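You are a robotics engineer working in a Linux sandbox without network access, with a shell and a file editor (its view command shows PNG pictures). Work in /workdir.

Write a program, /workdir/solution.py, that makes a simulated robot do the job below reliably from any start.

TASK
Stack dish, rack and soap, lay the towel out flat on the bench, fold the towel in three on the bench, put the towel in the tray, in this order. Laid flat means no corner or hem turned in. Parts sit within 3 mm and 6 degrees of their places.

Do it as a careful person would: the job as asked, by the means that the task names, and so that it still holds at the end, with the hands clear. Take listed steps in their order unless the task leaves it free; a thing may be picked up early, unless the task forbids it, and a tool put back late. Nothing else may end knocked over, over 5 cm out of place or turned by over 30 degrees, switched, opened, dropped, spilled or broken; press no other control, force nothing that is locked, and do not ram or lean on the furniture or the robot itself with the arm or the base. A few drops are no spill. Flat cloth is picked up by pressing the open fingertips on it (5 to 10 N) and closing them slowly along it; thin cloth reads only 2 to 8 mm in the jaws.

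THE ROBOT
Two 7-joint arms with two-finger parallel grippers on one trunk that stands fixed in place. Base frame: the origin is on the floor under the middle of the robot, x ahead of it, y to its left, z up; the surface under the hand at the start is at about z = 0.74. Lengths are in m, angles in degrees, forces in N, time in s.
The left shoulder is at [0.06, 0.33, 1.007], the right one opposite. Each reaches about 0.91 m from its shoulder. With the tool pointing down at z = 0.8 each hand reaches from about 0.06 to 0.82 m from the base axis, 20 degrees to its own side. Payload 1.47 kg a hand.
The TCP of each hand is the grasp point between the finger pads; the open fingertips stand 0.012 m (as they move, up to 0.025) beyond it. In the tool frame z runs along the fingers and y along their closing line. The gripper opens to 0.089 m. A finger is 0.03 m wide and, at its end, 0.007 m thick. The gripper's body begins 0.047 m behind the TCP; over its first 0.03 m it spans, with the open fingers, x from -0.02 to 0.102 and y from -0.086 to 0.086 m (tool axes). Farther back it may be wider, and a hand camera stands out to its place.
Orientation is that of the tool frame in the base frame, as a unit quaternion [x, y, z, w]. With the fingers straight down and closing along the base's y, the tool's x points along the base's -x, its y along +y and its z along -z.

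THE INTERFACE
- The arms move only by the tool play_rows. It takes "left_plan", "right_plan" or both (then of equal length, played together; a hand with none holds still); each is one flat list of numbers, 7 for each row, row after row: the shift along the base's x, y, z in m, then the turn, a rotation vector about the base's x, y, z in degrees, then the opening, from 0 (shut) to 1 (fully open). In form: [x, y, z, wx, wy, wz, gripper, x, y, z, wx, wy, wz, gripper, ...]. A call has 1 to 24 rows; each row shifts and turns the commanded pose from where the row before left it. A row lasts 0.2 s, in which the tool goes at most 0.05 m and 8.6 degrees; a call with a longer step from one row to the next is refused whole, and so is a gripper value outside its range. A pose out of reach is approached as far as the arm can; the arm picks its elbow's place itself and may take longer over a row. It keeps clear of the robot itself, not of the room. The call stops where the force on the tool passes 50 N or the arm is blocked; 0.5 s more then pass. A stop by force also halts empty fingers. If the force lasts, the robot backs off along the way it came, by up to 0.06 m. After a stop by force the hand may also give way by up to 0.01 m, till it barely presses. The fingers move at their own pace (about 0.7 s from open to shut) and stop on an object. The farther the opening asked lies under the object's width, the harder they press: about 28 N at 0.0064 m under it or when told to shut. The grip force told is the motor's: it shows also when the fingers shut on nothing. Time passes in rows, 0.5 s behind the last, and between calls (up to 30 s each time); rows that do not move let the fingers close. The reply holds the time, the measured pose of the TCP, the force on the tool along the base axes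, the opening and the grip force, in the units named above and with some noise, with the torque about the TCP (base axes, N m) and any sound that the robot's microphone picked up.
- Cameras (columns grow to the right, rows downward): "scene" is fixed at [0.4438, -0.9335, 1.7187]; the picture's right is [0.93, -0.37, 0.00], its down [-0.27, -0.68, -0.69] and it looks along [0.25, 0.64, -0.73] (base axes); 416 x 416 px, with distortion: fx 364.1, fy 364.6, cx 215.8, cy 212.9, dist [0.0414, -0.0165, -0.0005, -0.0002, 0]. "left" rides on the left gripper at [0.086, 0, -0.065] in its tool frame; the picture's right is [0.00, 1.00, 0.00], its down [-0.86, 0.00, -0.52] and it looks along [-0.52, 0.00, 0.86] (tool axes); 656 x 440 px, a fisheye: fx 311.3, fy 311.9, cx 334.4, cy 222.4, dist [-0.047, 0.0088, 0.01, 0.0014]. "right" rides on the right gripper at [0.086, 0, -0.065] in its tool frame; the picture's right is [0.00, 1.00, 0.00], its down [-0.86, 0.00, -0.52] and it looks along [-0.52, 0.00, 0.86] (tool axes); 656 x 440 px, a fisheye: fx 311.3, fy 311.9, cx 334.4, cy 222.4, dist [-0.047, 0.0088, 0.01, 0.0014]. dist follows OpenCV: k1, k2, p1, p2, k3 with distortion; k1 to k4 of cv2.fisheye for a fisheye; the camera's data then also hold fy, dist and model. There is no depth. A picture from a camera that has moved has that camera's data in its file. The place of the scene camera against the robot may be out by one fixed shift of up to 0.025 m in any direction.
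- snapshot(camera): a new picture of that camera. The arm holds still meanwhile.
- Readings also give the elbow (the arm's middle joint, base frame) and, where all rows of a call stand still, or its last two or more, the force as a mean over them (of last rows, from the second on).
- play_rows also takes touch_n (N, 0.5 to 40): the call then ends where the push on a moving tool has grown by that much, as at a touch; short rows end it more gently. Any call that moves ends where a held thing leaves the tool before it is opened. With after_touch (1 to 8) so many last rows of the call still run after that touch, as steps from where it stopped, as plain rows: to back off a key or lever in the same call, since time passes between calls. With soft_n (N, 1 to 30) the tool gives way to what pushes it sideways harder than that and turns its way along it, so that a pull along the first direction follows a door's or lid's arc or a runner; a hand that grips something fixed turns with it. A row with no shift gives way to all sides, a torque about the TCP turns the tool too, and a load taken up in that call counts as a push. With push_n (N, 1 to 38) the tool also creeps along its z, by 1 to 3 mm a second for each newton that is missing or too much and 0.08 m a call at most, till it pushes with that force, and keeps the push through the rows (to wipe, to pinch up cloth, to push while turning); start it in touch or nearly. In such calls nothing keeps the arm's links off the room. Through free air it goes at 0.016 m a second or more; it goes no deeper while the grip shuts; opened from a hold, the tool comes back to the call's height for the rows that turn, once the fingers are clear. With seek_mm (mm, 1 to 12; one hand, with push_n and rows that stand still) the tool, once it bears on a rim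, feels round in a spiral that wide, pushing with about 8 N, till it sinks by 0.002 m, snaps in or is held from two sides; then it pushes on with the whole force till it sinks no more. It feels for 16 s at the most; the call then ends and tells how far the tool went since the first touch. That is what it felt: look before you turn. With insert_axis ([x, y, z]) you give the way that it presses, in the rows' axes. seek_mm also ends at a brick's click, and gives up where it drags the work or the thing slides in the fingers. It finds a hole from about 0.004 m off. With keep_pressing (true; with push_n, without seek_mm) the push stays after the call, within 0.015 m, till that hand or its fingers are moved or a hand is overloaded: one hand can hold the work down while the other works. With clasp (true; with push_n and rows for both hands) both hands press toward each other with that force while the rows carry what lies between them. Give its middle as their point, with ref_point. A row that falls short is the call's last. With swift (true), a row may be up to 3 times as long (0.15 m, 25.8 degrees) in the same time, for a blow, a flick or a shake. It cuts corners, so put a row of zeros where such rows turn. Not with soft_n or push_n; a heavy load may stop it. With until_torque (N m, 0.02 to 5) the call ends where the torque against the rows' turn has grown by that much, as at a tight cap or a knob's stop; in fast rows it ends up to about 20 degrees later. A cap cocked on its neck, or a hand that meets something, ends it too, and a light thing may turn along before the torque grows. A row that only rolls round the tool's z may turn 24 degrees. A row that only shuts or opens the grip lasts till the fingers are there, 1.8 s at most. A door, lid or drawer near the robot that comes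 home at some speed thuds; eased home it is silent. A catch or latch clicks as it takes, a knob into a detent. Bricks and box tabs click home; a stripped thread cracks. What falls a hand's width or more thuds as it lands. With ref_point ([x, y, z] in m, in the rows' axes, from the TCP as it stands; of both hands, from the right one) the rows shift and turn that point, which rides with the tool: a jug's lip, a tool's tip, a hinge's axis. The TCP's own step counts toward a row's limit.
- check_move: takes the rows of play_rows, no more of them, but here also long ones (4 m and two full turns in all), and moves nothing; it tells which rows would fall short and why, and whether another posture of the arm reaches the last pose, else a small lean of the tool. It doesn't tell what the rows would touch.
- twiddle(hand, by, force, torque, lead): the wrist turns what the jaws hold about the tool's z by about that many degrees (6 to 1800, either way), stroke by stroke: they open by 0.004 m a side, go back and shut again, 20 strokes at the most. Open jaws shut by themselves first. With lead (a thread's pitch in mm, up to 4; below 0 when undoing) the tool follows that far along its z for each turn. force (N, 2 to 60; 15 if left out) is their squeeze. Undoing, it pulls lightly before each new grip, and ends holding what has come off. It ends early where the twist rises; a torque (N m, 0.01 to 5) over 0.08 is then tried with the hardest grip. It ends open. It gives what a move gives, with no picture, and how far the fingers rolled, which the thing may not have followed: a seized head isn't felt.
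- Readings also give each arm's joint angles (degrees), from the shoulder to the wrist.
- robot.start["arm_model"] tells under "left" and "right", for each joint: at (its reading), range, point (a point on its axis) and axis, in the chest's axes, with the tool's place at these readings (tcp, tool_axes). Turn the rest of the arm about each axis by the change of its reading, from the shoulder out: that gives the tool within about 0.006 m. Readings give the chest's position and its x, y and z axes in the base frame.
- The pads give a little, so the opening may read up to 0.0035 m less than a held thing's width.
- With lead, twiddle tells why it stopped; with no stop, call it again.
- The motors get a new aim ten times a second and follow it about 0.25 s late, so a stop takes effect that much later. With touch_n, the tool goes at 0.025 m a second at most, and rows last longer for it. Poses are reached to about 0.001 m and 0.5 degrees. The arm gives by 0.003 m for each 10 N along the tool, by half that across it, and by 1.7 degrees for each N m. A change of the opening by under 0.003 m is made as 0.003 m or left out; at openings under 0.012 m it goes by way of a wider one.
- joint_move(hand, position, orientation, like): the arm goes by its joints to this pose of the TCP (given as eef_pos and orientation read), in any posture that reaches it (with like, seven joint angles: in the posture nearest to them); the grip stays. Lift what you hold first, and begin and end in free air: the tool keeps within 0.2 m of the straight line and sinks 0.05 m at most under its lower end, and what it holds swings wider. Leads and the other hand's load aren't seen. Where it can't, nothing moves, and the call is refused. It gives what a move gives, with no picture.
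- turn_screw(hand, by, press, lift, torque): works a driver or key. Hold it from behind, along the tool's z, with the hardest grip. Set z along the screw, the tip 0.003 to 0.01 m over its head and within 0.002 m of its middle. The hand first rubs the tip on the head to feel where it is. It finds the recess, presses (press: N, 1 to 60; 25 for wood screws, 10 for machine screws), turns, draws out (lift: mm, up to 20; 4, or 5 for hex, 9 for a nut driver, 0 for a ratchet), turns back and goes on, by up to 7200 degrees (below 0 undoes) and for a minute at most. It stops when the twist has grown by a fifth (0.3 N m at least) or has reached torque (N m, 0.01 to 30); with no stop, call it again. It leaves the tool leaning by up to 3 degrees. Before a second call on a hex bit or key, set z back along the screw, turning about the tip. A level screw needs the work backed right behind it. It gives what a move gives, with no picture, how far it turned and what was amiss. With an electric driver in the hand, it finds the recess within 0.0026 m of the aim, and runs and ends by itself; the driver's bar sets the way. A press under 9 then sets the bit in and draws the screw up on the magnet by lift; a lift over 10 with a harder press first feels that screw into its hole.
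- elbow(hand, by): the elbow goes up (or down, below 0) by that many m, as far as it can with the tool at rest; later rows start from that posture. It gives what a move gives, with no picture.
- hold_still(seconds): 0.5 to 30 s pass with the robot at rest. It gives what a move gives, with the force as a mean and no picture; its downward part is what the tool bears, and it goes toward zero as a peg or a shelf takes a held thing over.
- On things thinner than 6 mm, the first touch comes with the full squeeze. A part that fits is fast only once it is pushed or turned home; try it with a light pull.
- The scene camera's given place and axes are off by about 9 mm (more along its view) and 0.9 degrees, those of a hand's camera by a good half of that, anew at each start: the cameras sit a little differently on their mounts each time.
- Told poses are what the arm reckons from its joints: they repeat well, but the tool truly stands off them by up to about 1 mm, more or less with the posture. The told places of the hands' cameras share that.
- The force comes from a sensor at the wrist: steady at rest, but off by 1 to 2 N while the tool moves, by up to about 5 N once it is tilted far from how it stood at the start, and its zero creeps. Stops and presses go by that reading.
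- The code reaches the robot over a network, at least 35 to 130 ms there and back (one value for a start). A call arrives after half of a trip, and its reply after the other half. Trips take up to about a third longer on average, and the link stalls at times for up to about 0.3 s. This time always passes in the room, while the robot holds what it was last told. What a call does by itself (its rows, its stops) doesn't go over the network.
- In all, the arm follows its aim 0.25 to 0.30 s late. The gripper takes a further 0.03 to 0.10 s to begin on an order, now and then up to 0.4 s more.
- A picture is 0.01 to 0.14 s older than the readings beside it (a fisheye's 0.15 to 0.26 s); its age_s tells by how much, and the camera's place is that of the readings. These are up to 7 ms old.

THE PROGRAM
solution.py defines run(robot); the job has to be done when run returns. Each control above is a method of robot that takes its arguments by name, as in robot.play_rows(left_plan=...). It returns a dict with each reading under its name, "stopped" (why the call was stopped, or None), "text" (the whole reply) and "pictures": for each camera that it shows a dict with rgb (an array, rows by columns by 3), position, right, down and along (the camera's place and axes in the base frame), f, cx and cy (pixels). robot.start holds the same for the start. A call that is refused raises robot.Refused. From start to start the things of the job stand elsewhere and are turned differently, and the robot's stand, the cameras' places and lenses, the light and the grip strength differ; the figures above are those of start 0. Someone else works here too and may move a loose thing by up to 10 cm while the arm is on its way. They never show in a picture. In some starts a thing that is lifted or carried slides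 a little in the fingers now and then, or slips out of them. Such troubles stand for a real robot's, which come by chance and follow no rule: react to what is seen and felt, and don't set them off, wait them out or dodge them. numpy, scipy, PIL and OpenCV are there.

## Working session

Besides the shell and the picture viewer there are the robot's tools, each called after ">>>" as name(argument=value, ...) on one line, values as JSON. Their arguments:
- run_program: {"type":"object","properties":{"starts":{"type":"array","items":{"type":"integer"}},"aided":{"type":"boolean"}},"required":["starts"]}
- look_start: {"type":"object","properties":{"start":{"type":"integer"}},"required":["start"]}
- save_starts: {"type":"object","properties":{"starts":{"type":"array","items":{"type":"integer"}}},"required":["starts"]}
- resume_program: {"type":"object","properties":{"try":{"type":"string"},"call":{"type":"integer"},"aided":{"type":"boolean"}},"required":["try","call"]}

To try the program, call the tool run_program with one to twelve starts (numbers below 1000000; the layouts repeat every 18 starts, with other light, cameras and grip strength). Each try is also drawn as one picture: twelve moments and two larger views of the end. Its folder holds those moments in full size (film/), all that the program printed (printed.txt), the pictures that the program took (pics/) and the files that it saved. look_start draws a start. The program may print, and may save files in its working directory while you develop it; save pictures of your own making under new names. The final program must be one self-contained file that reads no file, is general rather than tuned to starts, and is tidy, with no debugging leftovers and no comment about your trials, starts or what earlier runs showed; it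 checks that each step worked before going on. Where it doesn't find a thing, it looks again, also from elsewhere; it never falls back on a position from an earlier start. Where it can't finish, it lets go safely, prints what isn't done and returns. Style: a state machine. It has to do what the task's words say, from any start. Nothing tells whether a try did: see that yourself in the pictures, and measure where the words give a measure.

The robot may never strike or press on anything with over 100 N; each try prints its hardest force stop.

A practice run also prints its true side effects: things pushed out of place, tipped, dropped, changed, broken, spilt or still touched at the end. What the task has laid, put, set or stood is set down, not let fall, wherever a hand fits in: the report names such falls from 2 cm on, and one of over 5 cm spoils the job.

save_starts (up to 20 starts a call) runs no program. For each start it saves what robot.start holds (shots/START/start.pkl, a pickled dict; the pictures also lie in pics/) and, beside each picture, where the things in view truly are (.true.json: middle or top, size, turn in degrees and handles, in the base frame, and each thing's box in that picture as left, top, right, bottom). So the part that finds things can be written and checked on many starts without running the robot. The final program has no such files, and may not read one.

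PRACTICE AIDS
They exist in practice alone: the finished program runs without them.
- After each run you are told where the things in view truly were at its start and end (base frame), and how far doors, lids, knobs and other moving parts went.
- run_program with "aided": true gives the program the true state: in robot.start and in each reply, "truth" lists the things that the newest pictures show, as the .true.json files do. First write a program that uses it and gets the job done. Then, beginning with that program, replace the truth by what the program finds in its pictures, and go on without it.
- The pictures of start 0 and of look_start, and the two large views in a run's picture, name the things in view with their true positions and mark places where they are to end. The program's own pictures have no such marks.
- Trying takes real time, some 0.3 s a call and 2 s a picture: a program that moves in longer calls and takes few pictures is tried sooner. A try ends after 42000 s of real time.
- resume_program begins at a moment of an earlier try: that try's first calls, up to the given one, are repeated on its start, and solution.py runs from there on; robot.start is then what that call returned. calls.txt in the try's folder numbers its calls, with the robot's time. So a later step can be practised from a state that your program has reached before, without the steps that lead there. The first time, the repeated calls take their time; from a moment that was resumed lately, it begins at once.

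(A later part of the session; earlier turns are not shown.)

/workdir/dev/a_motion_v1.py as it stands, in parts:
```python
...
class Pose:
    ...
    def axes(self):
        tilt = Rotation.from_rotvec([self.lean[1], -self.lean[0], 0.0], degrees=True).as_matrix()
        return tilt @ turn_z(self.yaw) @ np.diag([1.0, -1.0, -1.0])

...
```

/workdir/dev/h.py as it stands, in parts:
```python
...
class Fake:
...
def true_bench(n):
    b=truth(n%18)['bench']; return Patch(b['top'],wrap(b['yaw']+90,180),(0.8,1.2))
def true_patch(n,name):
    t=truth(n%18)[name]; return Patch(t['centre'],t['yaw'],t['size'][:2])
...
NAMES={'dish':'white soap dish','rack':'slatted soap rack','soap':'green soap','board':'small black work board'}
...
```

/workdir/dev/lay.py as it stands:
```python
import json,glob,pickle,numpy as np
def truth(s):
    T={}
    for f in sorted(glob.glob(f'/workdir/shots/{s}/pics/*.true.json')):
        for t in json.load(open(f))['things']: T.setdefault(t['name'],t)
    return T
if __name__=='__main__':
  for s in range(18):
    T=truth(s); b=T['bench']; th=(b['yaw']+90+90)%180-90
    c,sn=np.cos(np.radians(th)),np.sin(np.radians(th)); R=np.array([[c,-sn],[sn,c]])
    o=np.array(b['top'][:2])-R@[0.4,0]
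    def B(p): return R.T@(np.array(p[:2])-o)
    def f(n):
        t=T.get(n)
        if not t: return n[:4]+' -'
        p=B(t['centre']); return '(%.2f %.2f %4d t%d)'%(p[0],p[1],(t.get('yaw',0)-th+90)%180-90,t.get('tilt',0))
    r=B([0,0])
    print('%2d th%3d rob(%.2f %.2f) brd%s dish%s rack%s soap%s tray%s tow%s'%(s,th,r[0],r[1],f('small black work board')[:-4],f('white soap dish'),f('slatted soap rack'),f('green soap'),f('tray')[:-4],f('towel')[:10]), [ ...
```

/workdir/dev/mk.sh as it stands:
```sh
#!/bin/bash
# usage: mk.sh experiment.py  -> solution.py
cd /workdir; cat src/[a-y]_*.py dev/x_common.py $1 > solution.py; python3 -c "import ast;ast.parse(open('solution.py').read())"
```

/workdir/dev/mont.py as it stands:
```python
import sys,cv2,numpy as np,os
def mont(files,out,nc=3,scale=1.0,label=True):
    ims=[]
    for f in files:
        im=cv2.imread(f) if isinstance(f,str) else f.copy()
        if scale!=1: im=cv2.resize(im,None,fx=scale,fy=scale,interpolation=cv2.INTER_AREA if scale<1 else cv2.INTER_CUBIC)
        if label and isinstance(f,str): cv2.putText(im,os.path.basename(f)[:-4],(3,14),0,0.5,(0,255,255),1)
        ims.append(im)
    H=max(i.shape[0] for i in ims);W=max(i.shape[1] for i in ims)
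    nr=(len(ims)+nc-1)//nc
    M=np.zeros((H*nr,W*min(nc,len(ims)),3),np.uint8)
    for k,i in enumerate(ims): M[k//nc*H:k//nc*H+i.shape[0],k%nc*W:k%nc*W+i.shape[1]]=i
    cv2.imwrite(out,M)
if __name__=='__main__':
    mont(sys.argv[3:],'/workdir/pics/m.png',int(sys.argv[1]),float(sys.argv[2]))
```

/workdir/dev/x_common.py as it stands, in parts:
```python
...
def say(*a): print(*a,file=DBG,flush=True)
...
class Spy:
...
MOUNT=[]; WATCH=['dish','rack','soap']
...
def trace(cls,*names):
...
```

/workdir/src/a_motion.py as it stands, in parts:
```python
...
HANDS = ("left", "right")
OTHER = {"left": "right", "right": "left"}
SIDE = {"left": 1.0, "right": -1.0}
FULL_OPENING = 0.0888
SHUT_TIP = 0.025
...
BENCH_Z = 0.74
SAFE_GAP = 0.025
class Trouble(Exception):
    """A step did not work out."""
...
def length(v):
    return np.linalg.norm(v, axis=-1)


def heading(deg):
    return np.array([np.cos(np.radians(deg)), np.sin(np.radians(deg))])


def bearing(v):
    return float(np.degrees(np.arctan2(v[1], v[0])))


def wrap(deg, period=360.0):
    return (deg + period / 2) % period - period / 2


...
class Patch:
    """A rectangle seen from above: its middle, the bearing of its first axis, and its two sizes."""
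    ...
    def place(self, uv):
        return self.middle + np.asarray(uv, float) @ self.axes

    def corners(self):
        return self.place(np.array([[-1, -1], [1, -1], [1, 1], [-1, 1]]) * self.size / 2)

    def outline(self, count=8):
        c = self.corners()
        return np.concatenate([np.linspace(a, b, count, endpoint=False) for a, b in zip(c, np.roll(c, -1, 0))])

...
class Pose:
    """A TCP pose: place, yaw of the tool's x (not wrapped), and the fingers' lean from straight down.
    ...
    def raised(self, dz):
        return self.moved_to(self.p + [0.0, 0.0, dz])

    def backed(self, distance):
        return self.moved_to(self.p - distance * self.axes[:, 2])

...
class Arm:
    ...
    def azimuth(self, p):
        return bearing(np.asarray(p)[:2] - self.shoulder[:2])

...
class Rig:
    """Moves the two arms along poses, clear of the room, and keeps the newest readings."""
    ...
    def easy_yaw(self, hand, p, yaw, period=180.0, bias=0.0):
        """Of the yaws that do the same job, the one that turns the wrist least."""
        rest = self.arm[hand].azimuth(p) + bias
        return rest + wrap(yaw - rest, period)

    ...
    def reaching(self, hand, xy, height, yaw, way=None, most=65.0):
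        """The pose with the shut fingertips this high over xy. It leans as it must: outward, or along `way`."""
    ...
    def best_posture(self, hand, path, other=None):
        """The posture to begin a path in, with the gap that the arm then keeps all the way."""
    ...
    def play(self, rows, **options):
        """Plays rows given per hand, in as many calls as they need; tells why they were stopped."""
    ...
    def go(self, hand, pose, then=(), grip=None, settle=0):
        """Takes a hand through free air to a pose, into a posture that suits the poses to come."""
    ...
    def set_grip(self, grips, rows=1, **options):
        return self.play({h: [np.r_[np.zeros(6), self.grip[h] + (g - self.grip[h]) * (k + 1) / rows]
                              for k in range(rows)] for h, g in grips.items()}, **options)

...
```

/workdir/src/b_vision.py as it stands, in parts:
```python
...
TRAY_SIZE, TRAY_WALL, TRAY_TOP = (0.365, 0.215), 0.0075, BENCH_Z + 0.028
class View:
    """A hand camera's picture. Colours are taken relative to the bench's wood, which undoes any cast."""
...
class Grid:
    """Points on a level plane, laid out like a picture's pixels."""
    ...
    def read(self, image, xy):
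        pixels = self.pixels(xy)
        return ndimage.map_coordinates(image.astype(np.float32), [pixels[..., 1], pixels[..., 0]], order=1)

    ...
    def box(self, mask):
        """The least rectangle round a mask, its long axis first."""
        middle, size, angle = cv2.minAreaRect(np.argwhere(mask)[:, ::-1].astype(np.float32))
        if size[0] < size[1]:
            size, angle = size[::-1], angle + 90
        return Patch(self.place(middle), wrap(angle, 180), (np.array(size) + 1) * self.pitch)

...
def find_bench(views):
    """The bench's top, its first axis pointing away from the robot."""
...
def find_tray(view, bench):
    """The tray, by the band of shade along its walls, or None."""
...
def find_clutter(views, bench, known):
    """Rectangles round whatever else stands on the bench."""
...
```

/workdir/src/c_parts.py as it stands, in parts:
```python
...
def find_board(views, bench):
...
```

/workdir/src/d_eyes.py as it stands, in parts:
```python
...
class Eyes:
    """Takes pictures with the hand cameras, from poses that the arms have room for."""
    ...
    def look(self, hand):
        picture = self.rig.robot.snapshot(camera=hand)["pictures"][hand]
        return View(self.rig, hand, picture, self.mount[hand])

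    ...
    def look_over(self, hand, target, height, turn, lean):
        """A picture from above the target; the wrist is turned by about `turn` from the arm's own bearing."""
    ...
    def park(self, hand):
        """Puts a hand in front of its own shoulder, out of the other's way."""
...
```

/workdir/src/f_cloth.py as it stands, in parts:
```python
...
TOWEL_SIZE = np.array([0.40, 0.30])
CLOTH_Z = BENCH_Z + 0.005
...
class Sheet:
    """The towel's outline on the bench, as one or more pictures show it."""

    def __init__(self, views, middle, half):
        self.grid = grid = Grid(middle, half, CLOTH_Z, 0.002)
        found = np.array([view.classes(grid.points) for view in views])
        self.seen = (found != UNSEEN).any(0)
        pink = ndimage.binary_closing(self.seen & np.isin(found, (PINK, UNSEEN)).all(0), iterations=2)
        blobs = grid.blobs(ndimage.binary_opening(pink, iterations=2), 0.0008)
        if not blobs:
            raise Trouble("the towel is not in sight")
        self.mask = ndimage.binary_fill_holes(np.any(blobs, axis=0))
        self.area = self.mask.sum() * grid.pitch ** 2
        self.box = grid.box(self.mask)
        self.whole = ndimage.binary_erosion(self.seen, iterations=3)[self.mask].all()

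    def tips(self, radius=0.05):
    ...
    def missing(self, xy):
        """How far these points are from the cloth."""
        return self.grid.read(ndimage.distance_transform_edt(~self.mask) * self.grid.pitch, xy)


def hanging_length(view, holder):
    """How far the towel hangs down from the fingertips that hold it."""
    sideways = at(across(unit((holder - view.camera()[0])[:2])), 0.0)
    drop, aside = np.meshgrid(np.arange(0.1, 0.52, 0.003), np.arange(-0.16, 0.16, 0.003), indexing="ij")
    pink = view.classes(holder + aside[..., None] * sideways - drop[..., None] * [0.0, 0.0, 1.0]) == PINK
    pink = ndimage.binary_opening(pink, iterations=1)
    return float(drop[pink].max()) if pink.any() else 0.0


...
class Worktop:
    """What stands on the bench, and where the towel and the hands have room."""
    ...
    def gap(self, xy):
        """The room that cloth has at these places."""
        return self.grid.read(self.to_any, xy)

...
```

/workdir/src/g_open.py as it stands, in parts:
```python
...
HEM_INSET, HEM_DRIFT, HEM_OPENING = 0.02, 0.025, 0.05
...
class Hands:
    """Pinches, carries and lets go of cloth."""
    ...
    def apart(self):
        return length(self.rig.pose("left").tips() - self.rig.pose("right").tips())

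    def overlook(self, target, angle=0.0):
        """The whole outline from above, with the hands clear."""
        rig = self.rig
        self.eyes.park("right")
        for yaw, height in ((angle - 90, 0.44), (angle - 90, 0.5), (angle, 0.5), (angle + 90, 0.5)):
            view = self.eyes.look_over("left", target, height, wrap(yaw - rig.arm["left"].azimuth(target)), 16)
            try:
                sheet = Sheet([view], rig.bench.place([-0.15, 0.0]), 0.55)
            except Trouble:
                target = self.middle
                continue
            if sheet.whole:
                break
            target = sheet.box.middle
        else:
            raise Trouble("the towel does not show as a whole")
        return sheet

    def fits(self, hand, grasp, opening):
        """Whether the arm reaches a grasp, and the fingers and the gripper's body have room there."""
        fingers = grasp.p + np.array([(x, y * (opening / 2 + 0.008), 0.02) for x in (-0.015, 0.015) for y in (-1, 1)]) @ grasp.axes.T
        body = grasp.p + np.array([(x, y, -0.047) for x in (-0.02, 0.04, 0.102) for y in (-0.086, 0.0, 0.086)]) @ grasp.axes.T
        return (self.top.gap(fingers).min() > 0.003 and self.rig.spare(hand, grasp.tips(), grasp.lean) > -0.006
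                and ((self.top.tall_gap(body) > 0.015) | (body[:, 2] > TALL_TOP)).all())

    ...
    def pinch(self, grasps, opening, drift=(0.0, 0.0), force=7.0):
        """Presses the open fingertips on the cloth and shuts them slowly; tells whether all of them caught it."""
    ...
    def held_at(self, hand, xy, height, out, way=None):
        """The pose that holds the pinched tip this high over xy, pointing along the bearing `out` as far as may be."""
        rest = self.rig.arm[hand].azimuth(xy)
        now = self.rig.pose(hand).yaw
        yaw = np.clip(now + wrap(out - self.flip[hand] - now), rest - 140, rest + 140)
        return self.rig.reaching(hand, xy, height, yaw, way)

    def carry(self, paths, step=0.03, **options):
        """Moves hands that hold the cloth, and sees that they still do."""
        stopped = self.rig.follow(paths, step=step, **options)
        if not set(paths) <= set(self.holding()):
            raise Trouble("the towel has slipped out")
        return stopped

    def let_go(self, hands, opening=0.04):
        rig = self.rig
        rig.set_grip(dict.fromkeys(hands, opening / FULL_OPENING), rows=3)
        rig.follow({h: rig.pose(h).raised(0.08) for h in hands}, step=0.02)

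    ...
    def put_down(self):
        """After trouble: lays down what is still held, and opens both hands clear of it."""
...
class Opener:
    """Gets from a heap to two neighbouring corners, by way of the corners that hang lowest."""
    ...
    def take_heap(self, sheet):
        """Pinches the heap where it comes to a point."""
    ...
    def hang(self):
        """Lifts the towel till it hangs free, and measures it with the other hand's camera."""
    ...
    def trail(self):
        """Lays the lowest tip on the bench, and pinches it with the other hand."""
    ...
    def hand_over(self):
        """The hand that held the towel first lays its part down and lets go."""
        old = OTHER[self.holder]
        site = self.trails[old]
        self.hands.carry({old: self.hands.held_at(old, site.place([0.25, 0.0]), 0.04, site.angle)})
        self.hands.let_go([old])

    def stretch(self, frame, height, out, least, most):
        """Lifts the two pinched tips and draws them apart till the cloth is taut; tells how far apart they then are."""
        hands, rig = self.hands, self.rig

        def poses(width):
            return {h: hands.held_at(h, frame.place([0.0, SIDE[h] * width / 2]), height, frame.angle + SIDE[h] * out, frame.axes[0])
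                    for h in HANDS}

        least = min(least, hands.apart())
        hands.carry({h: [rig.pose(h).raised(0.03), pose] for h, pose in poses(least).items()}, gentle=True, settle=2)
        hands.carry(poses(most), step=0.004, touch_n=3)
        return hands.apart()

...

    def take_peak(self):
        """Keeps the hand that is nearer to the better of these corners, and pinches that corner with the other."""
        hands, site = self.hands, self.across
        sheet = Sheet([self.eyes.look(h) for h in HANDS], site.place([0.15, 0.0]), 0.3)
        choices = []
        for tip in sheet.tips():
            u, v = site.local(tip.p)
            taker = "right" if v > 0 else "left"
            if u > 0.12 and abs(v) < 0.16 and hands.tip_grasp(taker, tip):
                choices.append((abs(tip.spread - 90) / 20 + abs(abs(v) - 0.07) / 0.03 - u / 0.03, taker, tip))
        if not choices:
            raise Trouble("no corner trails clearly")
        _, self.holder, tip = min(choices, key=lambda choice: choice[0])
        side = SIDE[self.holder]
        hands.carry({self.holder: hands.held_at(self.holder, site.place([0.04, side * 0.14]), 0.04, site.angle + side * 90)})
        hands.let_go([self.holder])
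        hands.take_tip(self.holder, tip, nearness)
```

View /workdir/pics/m.png

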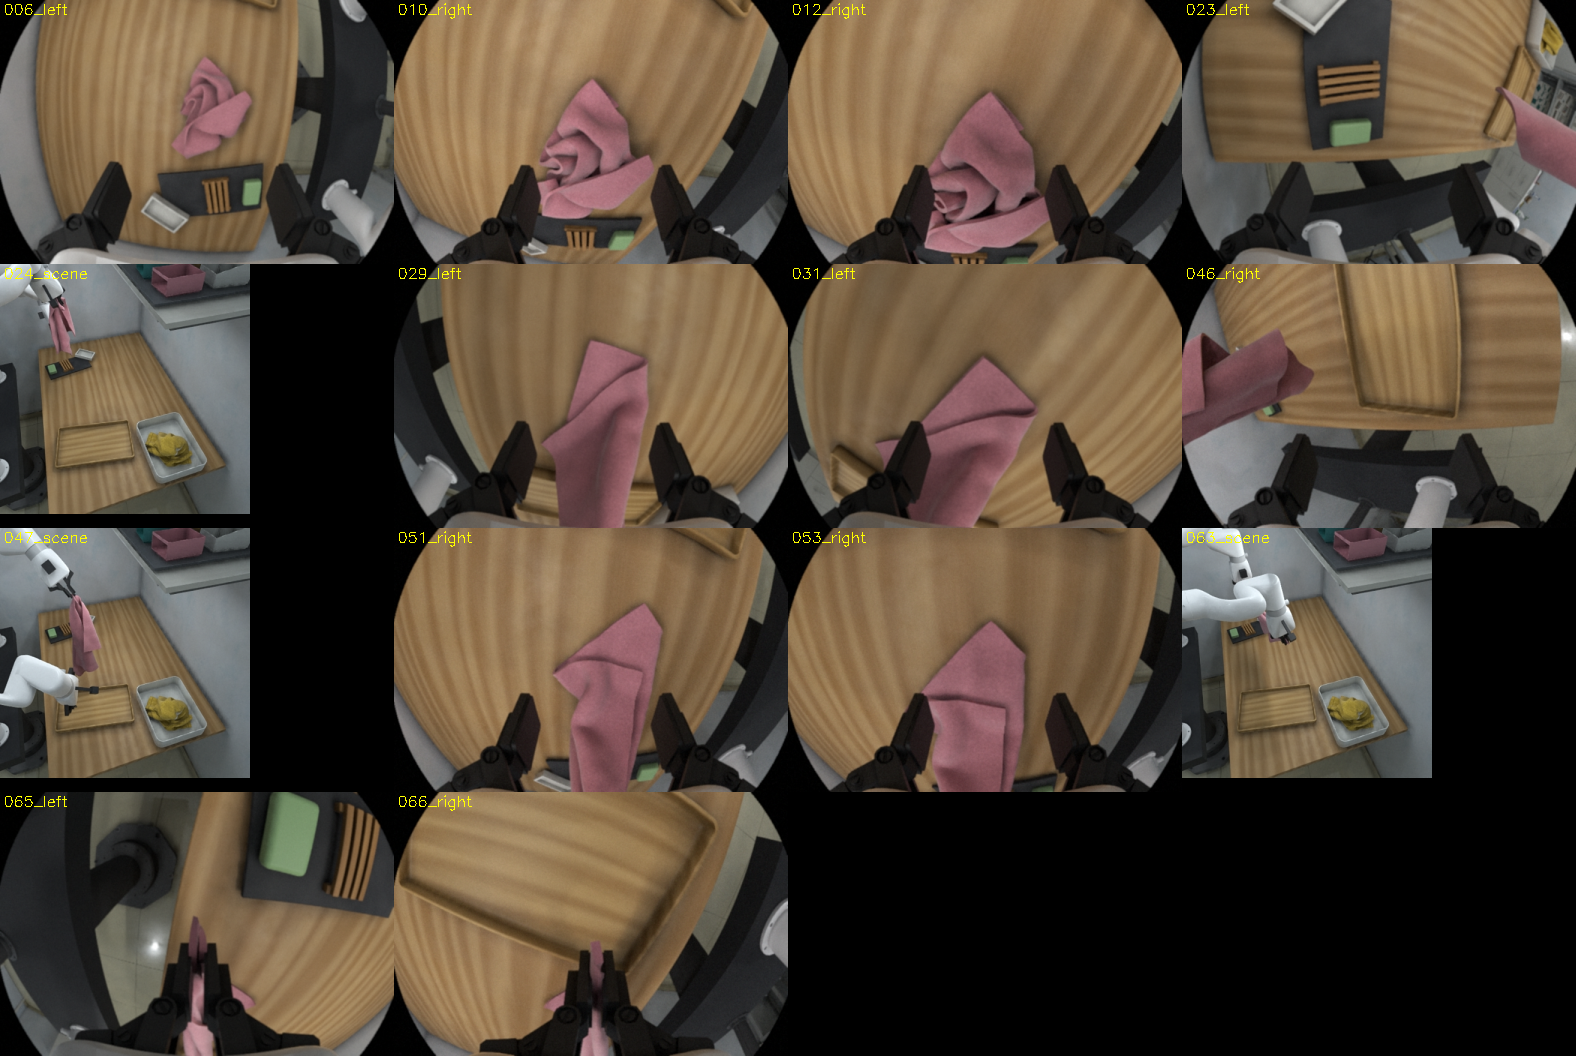

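```bash
cd /workdir && python3 - <<'EOF'
s=open('src/f_cloth.py').read()
s=s.replace('''    def __init__(self, views, middle, half):
        self.grid = grid = Grid(middle, half, CLOTH_Z, 0.002)''','''    def __init__(self, views, middle, half, z=CLOTH_Z):
        self.grid = grid = Grid(middle, half, z, 0.002)''')
s=s.replace('''

def hanging_length''','''
    def frame(self, angle):
        """The least rectangle round the outline, its first axis near this bearing."""
        turn = wrap(self.box.angle - angle, 90)
        swapped = abs(wrap(self.box.angle - angle, 180)) > 45
        return Patch(self.box.middle, angle + turn, self.box.size[::-1] if swapped else self.box.size)

    def fills(self, frame, size, tolerance, share, blunt):
        """Whether the outline is a full rectangle of this size."""
        return bool((np.abs(frame.size - size) < tolerance).all() and self.area > share * frame.size.prod()
                    and self.missing(frame.corners()).max() < blunt)

    def hem(self, angle, end):
        """The short hem at the near (-1) or the far (1) end, as a patch with no length, if it lies clear."""
        best = (np.inf, None)
        for left, right in itertools.permutations(self.tips(), 2):
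            hem = Patch((left.p + right.p) / 2, bearing(left.p - right.p) - 90, (0.0, length(left.p - right.p)))
            askew = max(abs(wrap(bearing(hem.axes @ tip.out * [end, side]) - 45)) + abs(tip.spread - 90) / 2
                        for tip, side in ((left, 1), (right, -1)))
            if abs(wrap(hem.angle - angle)) < 40 and abs(hem.size[1] - TOWEL_SIZE[1] + 0.01) < 0.03 and askew < min(best[0], 30):
                best = (askew, hem)
        return best[1]


def hanging_length''')
open('src/f_cloth.py','w').write(s)

s=open('src/g_open.py').read()
s=s.replace("def overlook(self, target, angle=0.0):","def overlook(self, target, angle=0.0, z=CLOTH_Z):")
s=s.replace("rig.bench.place([-0.15, 0.0]), 0.55)","rig.bench.place([-0.15, 0.0]), 0.6, z)")
s=s.replace('''    def let_go(self, hands, opening=0.04):
        rig = self.rig
        rig.set_grip(dict.fromkeys(hands, opening / FULL_OPENING), rows=3)
''','''    def let_go(self, hands, opening=0.04, drift=(0.0, 0.0)):
        rig = self.rig
        rig.play(dict.fromkeys(hands, [np.r_[np.divide(drift, 4), np.zeros(4), opening / FULL_OPENING * k / 4] for k in range(1, 5)]))
''')
i=s.index("    def stretch(self"); j=s.index("    def take_peak")
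s=s[:i]+'''    def diagonal_poses(self, u, width, height):
        """Poses that hold the diagonal; the hands lean inward, so that their cameras face the cloth."""
        site, poses = self.across, {}
        for hand in HANDS:
            pose = self.hands.held_at(hand, site.place([u, SIDE[hand] * width / 2]), height, site.angle + SIDE[hand] * 90, site.axes[0])
            lean = pose.lean - SIDE[hand] * site.axes[1] * max(30 - length(pose.lean), 0.0)
            poses[hand] = Pose(pose.tips(), pose.yaw, lean).backed(SHUT_TIP)
        return poses

    def trail_peaks(self):
        """Draws the diagonal between the hands straight, and lays the two corners that hang from it on the bench."""
        hands = self.hands
        poses = self.diagonal_poses(0.22, min(hands.apart(), 0.35), 0.34)
        hands.carry({h: [self.rig.pose(h).raised(0.03), poses[h]] for h in HANDS}, gentle=True, settle=2)
        hands.carry(self.diagonal_poses(0.22, 0.415, 0.34), step=0.004, touch_n=3)
        steps = [self.diagonal_poses(u, hands.apart(), height) for u, height in ((0.25, 0.29), (0.0, 0.11))]
        hands.carry({h: [poses[h] for poses in steps] for h in HANDS}, gentle=True, settle=2)

'''+s[j:]
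open('src/g_open.py','w').write(s)
EOF
cat > src/h_fold.py <<'EOF'


# ---------------------------------------------------------------- laying and folding

class Folder:
    """Lays the towel flat by a short hem, and folds it."""

    def __init__(self, hands):
        self.hands, self.rig, self.eyes, self.top, self.site = hands, hands.rig, hands.eyes, hands.top, hands.site

    def spread(self):
        """Lifts two pinched corners and draws the cloth between them taut; tells how far apart they then are."""
        hands = self.hands
        poses = self.corner_poses(-0.1, min(hands.apart(), 0.19), 0.43)
        hands.carry({h: [self.rig.pose(h).raised(0.03), poses[h]] for h in HANDS}, gentle=True, settle=2)
        hands.carry(self.corner_poses(-0.1, 0.3, 0.43), step=0.004, touch_n=3)
        return hands.apart()

    def corner_poses(self, u, width, height):
        site = self.site
        return {h: self.hands.held_at(h, site.place([u, SIDE[h] * width / 2]), height, site.angle + SIDE[h] * 45) for h in HANDS}

    def lay_away(self):
        """Lays the towel out behind its two held corners, which lead away from the robot."""
        width = self.hands.apart() - 0.008
        steps = [self.corner_poses(u, width, height) for u, height in ((-0.25, 0.43), (-0.235, 0.36), (0.11, 0.055), (0.165, 0.007))]
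        self.hands.carry({h: [poses[h] for poses in steps] for h in HANDS}, gentle=True)
        self.hands.let_go(HANDS, 0.06)

    def hem_grasps(self, hem, end, most=35.0):
        """Grasps at both corners of a hem that close across it; or None."""
        rig = self.rig
        spots = {h: hem.place([-end * HEM_INSET, SIDE[h] * (hem.size[1] / 2 - 0.025)]) for h in HANDS}
        rest = {h: rig.arm[h].azimuth(spots[h]) for h in HANDS}
        for yaw in sorted((hem.angle - 90, hem.angle + 90), key=lambda yaw: abs(yaw + 25 - np.mean(list(rest.values())))):
            grasps = {h: self.hands.grasp(h, spots[h], yaw, HEM_OPENING, most) for h in HANDS}
            if all(abs(yaw - rest[h]) < 158 and self.hands.fits(h, grasps[h], HEM_OPENING) for h in HANDS):
                return grasps
        return None

    def take_hem(self, hem, end):
        """Pinches both corners of a hem, after a look whether they still lie there."""
        rig, grasps = self.rig, self.hem_grasps(hem, end)
        if grasps is None:
            raise Trouble("the hem is out of reach")
        for hand in HANDS:
            rig.go(hand, grasps[hand].raised(0.07), [grasps[hand]], grip=1.0, settle=2)
        for hand in HANDS:
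            corner = hem.place([0.0, SIDE[hand] * hem.size[1] / 2])
            if all(length(tip.p - corner) > 0.018 for tip in Sheet([self.eyes.look(hand)], corner, 0.15).tips(0.03)):
                raise Trouble("the hem has been moved")
        if not self.hands.pinch(grasps, HEM_OPENING, -end * HEM_DRIFT * hem.axes[0]):
            raise Trouble("the hem was not caught")

    def hem_path(self, frame, steps, way=None):
        """Paths for both hands through (distance along the frame, height), with the held hem across it."""
        width, paths = self.hands.apart(), {}
        for hand in HANDS:
            yaw = self.rig.pose(hand).yaw
            yaw += wrap(frame.angle + 90 - yaw, 180)
            paths[hand] = [self.rig.reaching(hand, frame.place([u, SIDE[hand] * width / 2]), height, yaw, way if height < 0.1 else None)
                           for u, height in steps]
        return paths

    def lay_back(self):
        """Lifts the towel by its near hem, so that the far corners fall open, and lays it out toward the robot."""
        site = self.site
        self.hands.carry(self.hem_path(site, ((-0.1, 0.12), (0.12, 0.33), (0.235, 0.42)), site.axes[1]), gentle=True, settle=4)
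        self.hands.carry(self.hem_path(site, ((0.225, 0.35), (-0.1, 0.05), (-0.155, 0.006)), site.axes[1]), gentle=True)
        self.hands.let_go(HANDS, HEM_OPENING, -HEM_DRIFT * site.axes[0])

    def pull_needed(self, frame):
        """How far the flat towel must be drawn toward the robot for its far hem to be in reach; or None."""
        for most, pull in itertools.product((12.0, 30.0), np.arange(0.0, 0.15, 0.01)):
            rest = Patch(frame.place([TOWEL_SIZE[0] / 6 - pull, 0.0]), frame.angle, frame.size * [2 / 3, 1])
            hem = Patch(rest.place([rest.size[0] / 2 + 0.01, 0.0]), frame.angle, (0.0, frame.size[1]))
            if self.top.gap(rest.outline()).min() > 0.008 and self.hem_grasps(hem, 1, most):
                return pull
        return None

    def fold(self, frame, end, travel, rest, pull=0.0):
        """Turns the hem at one end of the frame over toward the other end, and sets it down `rest` high."""
        hem = Patch(frame.place([end * frame.size[0] / 2, 0.0]), frame.angle, (0.0, frame.size[1]))
        self.take_hem(hem, end)
        start = end * (pull - HEM_INSET - HEM_DRIFT)
        if pull:
            self.hands.carry(self.hem_path(hem, [(start, 0.02)], hem.axes[1]), step=0.02, gentle=True)
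        arc = ((0.05, 0.028), (0.275, 0.073), (0.5, 0.088), (0.75, 0.073), (0.95, rest + 0.02), (1.0, rest))
        self.hands.carry(self.hem_path(hem, [(start - end * share * travel, height) for share, height in arc], hem.axes[1]), step=0.025)
        self.hands.let_go(HANDS, 0.031)


# ---------------------------------------------------------------- into the tray

PACKET_OPENING = 0.07


class Carrier:
    """Takes the folded towel by one end and lays it in the tray."""

    def __init__(self, hands):
        self.hands, self.rig, self.eyes = hands, hands.rig, hands.eyes
        self.hand = self.lead = None

    def lay_path(self, hand, tray, lead, yaw):
        """The poses that draw the hanging packet into the tray, the held end leading along the bearing `lead`."""
        turn = wrap(tray.angle - lead, 180)
        frame = Patch(tray.middle, lead + turn, tray.size)
        return [self.rig.reaching(hand, frame.place([u, 0.0]), height, yaw + turn)
                for u, height in ((-0.16, 0.32), (-0.145, 0.25), (0.07, 0.06), (0.105, 0.018))]

    def plans(self, packet, tray):
        """Ways to do it, the easiest first, as (hand, path, direction into the packet, lead)."""
        found = []
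        for hand, out, lead, flip in itertools.product(HANDS, (packet.angle, packet.angle + 180), (tray.angle, tray.angle + 180), (90, -90)):
            arm, inward = self.rig.arm[hand], -heading(out)
            xy = packet.middle - (packet.size[0] / 2 - 0.024) * inward
            yaw = self.rig.easy_yaw(hand, xy, out + flip, 360.0)
            pitched = self.hands.grasp(hand, xy, yaw, PACKET_OPENING, 30.0)
            grasp = Pose(pitched.p + [0.0, 0.0, 0.006], yaw, pitched.lean + 12 * inward)
            if self.hands.fits(hand, grasp, PACKET_OPENING):
                lifted = self.rig.reaching(hand, xy + 0.1 * inward, 0.31, yaw)
                laid = self.lay_path(hand, tray, lead, self.rig.easy_yaw(hand, tray.middle, lead + flip, 360.0))
                cost = (length(grasp.lean) + 3 * length(laid[-1].lean) + length(laid[0].lean) / 3 + abs(laid[0].yaw - yaw) / 6
                        + sum(abs(pose.yaw - arm.azimuth(pose.p)) for pose in (grasp, laid[0])) / 10)
                found.append((cost, hand, [grasp.raised(0.07), grasp, lifted] + laid, inward, lead))
        return [plan[1:] for plan in sorted(found, key=lambda plan: plan[0])]

    def take(self, packet, tray):
        """Pinches all three layers at one end, and lifts the packet over the tray."""
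        rig = self.rig
        plan = next((plan for plan in self.plans(packet, tray) if rig.best_posture(plan[0], plan[1])[1] > SAFE_GAP), None)
        if plan is None:
            raise Trouble("no arm finds a way to the tray")
        hand, path, inward, self.lead = plan
        self.hand = hand
        self.eyes.park(OTHER[hand])
        rig.go(hand, path[0], path[1:], grip=1.0, settle=2)
        if not self.hands.pinch({hand: path[1]}, PACKET_OPENING, 0.015 * inward, 8.0):
            raise Trouble("the folded towel was not caught")
        self.hands.carry({hand: path[2:4]}, step=0.025, gentle=True, settle=3)

    def lay(self, tray):
        rig, hand = self.rig, self.hand
        self.hands.carry({hand: self.lay_path(hand, tray, self.lead, rig.pose(hand).yaw)}, step=0.025, gentle=True)
        self.hands.let_go([hand], 0.05)
EOF
cat > dev/f1.py <<'EOF'
WATCH[:]=['towel']
trace(Hands,'overlook','take_tip','pinch','let_go','put_down')
trace(Opener,'take_heap','hang','trail','hand_over','trail_peaks','take_peak')
trace(Folder,'spread','lay_away','take_hem','lay_back','pull_needed','fold')
trace(Carrier,'take','lay')
def setup(robot):
    robot=Spy(robot); g=Rig(robot); eyes=Eyes(g); MOUNT.append(eyes.mount)
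    V=[View(g,h,robot.start['pictures'][h],eyes.mount[h]) for h in HANDS]
    g.bench=find_bench(V); board=find_board(V,g.bench); tray=find_tray(V[1],g.bench)
    stack=Patch(board.middle,board.angle,(0.28,0.12))
    top=Worktop(g,[board,tray],[stack]+find_clutter(V,g.bench,[Patch(board.middle,board.angle,board.size+0.15),tray]))
    H=Hands(g,eyes,top)
    return robot,g,eyes,H,Opener(H),Folder(H),Carrier(H),tray
def tell(name,s,a):
    f=s.frame(a); say('RESULT',name,f.size,'fill %.3f'%(s.area/f.size.prod()),'miss',s.missing(f.corners())); return f
@guarded
def run(robot):
    robot,g,eyes,H,O,F,C,tray=setup(robot); a=H.site.angle
    try:
        O.take_heap(H.overlook(H.middle))
        for k in range(4):
            O.hang(); say('DROP',O.drop)
            O.trail()
            if O.drop>0.41: break
            O.hand_over()
        O.trail_peaks(); O.take_peak()
        d=F.spread()
        if d>0.285: raise Trouble('long')
        F.lay_away()
        s=H.overlook(H.site.middle,a); f=tell('pass1',s,a); hem=s.hem(a,-1)
        if hem is None: raise Trouble('no hem')
        F.take_hem(hem,-1); F.lay_back()
        s=H.overlook(H.site.middle,a); f=tell('pass2',s,a)
        if not s.fills(f,TOWEL_SIZE,0.025,0.93,0.025): raise Trouble('not flat')
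        pull=F.pull_needed(f)
        F.fold(f,-1,0.185,0.011,pull)
        s=H.overlook(f.place([0.067-pull,0]),f.angle); f=tell('fold1',s,f.angle)
        F.fold(f,1,f.size[0]-0.095,0.019)
        s=H.overlook(f.place([-0.067,0]),f.angle,BENCH_Z+0.015); f=tell('fold2',s,f.angle)
        C.take(s.box,tray); eyes.look(C.hand); C.lay(tray)
        eyes.look_over(C.hand,tray.middle,0.36,0,16)
        print('done')
    except Trouble as e:
        print('trouble',e); H.put_down()
EOF
cat > dev/s2.py <<'EOF'
exec(open('/workdir/dev/h.py').read())
def setup(s):
    g=Rig(Fake(s)); b=g.bench=true_bench(s); t=truth(s)['tray inside']; T=Patch(t['top'],t['yaw']+90,TRAY_SIZE); B=true_patch(s,NAMES['board'])
    B=Patch(B.middle,B.angle+90,B.size[::-1])
    top=Worktop(g,[T,B],[Patch(B.middle,B.angle,(0.28,0.12)),Patch(b.place([0.22,-0.43]),b.angle,(0.36,0.3))])
    H=Hands(g,Eyes(g),top); return g,H,Folder(H),Carrier(H),T
if __name__=='__main__':
  for s in range(18):
    g,H,F,C,T=setup(s); f=Patch(H.site.middle,H.site.angle,TOWEL_SIZE); t0=time.time()
    G=F.hem_grasps(Patch(f.place([-0.2,0]),f.angle,(0,0.3)),-1); pull=F.pull_needed(f)
    G2=F.hem_grasps(Patch(f.place([0.2-(pull or 0),0]),f.angle,(0,0.3)),1)
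    sh=lambda G:None if G is None else ' '.join('y%.0f l%.0f g%.0f'%(p.yaw-f.angle,length(p.lean),1000*g.best_posture(h,[p.raised(0.07),p])[1]) for h,p in G.items())
    P=C.plans(Patch(f.place([-(pull or 0),0]),f.angle+90,(0.3,0.13)),T); gaps=[g.best_posture(p[0],p[1])[1] for p in P]
    k=next((k for k,x in enumerate(gaps) if x>SAFE_GAP),None)
    print(s,sh(G),'pull',pull,sh(G2),'|',k,len(P),None if k is None else (P[k][0],round(wrap(P[k][3])),[(round(p.yaw),round(length(p.lean))) for p in P[k][1][1:]],round(gaps[k],3)),'%.1f'%(time.time()-t0))
EOF
python3 dev/s2.py
```

```text
0 y-90 l0 g110 y-90 l0 g110 pull 0.0 y-90 l8 g111 y-90 l2 g111 | 0 4 ('right', -14, [(0, 12), (0, 0), (76, 0), (76, 0), (76, 0), (76, 0)], np.float64(0.106)) 0.2
1 y-90 l0 g91 y-90 l0 g106 pull 0.0 y-90 l0 g110 y-90 l0 g110 | 0 16 ('right', -5, [(0, 12), (0, 0), (85, 0), (85, 0), (85, 0), (85, 0)], np.float64(0.071)) 0.9
2 y-90 l0 g110 y-90 l0 g110 pull 0.07 y-90 l0 g110 y-90 l8 g111 | 0 12 ('right', 14, [(0, 12), (0, 0), (104, 0), (104, 0), (104, 0), (104, 0)], np.float64(0.123)) 0.7
3 None pull 0.0 y90 l2 g111 y90 l15 g98 | 0 8 ('left', -161, [(-40, 12), (-40, 0), (-71, 42), (-71, 35), (-71, 0), (-71, 0)], np.float64(0.123)) 0.4
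4 y-90 l0 g105 y-90 l0 g92 pull 0.02 y-90 l5 g111 y-90 l0 g110 | 0 12 ('right', 11, [(0, 12), (0, 0), (-79, 0), (-79, 0), (-79, 0), (-79, 0)], np.float64(0.12)) 0.4
5 y-90 l0 g77 y-90 l0 g87 pull 0.0 y-90 l0 g110 y-90 l0 g110 | 0 8 ('right', -177, [(0, 12), (0, 0), (-87, 12), (-87, 0), (-87, 0), (-87, 0)], np.float64(0.057)) 0.4
6 y-90 l0 g70 y-90 l0 g84 pull 0.0 y-90 l2 g111 y-90 l0 g110 | 0 4 ('right', -5, [(0, 12), (0, 0), (85, 0), (85, 0), (85, 0), (85, 0)], np.float64(0.109)) 0.3
7 y-90 l0 g110 y-90 l0 g93 pull 0.0 y-90 l5 g111 y-90 l0 g110 | 0 12 ('right', 1, [(0, 12), (0, 0), (-89, 0), (-89, 0), (-89, 0), (-89, 0)], np.float64(0.108)) 0.5
8 y-90 l0 g87 y-90 l0 g76 pull 0.0 y-90 l0 g110 y-90 l0 g110 | 0 12 ('right', 7, [(0, 12), (0, 0), (-83, 0), (-83, 0), (-83, 0), (-83, 0)], np.float64(0.081)) 0.7
9 y-90 l0 g71 y-90 l0 g110 pull 0.0 y-90 l0 g110 y-90 l0 g110 | 0 12 ('right', -13, [(0, 12), (0, 0), (77, 0), (77, 0), (77, 0), (77, 0)], np.float64(0.121)) 0.5
10 y-90 l0 g106 y-90 l0 g110 pull 0.01 y-90 l5 g111 y-90 l0 g110 | 0 12 ('right', -5, [(0, 12), (0, 0), (85, 0), (85, 0), (85, 0), (85, 0)], np.float64(0.123)) 0.5
11 y-90 l0 g89 y-90 l0 g110 pull 0.01 y-90 l2 g111 y-90 l0 g110 | 0 12 ('right', -4, [(0, 12), (0, 0), (86, 0), (86, 0), (86, 0), (86, 0)], np.float64(0.123)) 0.4
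12 y-90 l0 g105 y-90 l0 g95 pull 0.0 y-90 l0 g110 y-90 l0 g110 | 0 8 ('right', -13, [(-5, 12), (-5, 0), (77, 0), (77, 0), (77, 0), (77, 0)], np.float64(0.089)) 0.4
13 y-90 l0 g108 y-90 l0 g110 pull 0.03 y-90 l0 g110 y-90 l8 g111 | 0 12 ('right', 1, [(0, 12), (0, 0), (91, 0), (91, 0), (91, 0), (91, 0)], np.float64(0.123)) 0.3
14 y-90 l0 g106 y-90 l0 g110 pull 0.02 y-90 l5 g111 y-90 l0 g110 | 0 8 ('right', 10, [(0, 12), (0, 0), (-80, 0), (-80, 0), (-80, 0), (-80, 0)], np.float64(0.123)) 0.3
15 y-90 l0 g105 y-90 l0 g84 pull 0.04 y-90 l5 g111 y-90 l0 g110 | 0 8 ('right', -13, [(-5, 12), (-5, 0), (77, 0), (77, 0), (77, 0), (77, 0)], np.float64(0.12)) 0.4
16 y-90 l0 g88 y-90 l0 g110 pull 0.0 y-90 l0 g110 y-90 l0 g110 | 0 8 ('right', -9, [(0, 12), (0, 0), (81, 0), (81, 0), (81, 0), (81, 0)], np.float64(0.07)) 0.4
17 y-90 l0 g88 y-90 l0 g110 pull 0.02 y-90 l0 g110 y-90 l2 g111 | 0 16 ('right', 1, [(5, 12), (5, 0), (91, 0), (91, 0), (91, 0), (91, 0)], np.float64(0.123)) 0.3
```

```bash
cd /workdir && dev/mk.sh dev/f1.py
```

```text
(no output)
```

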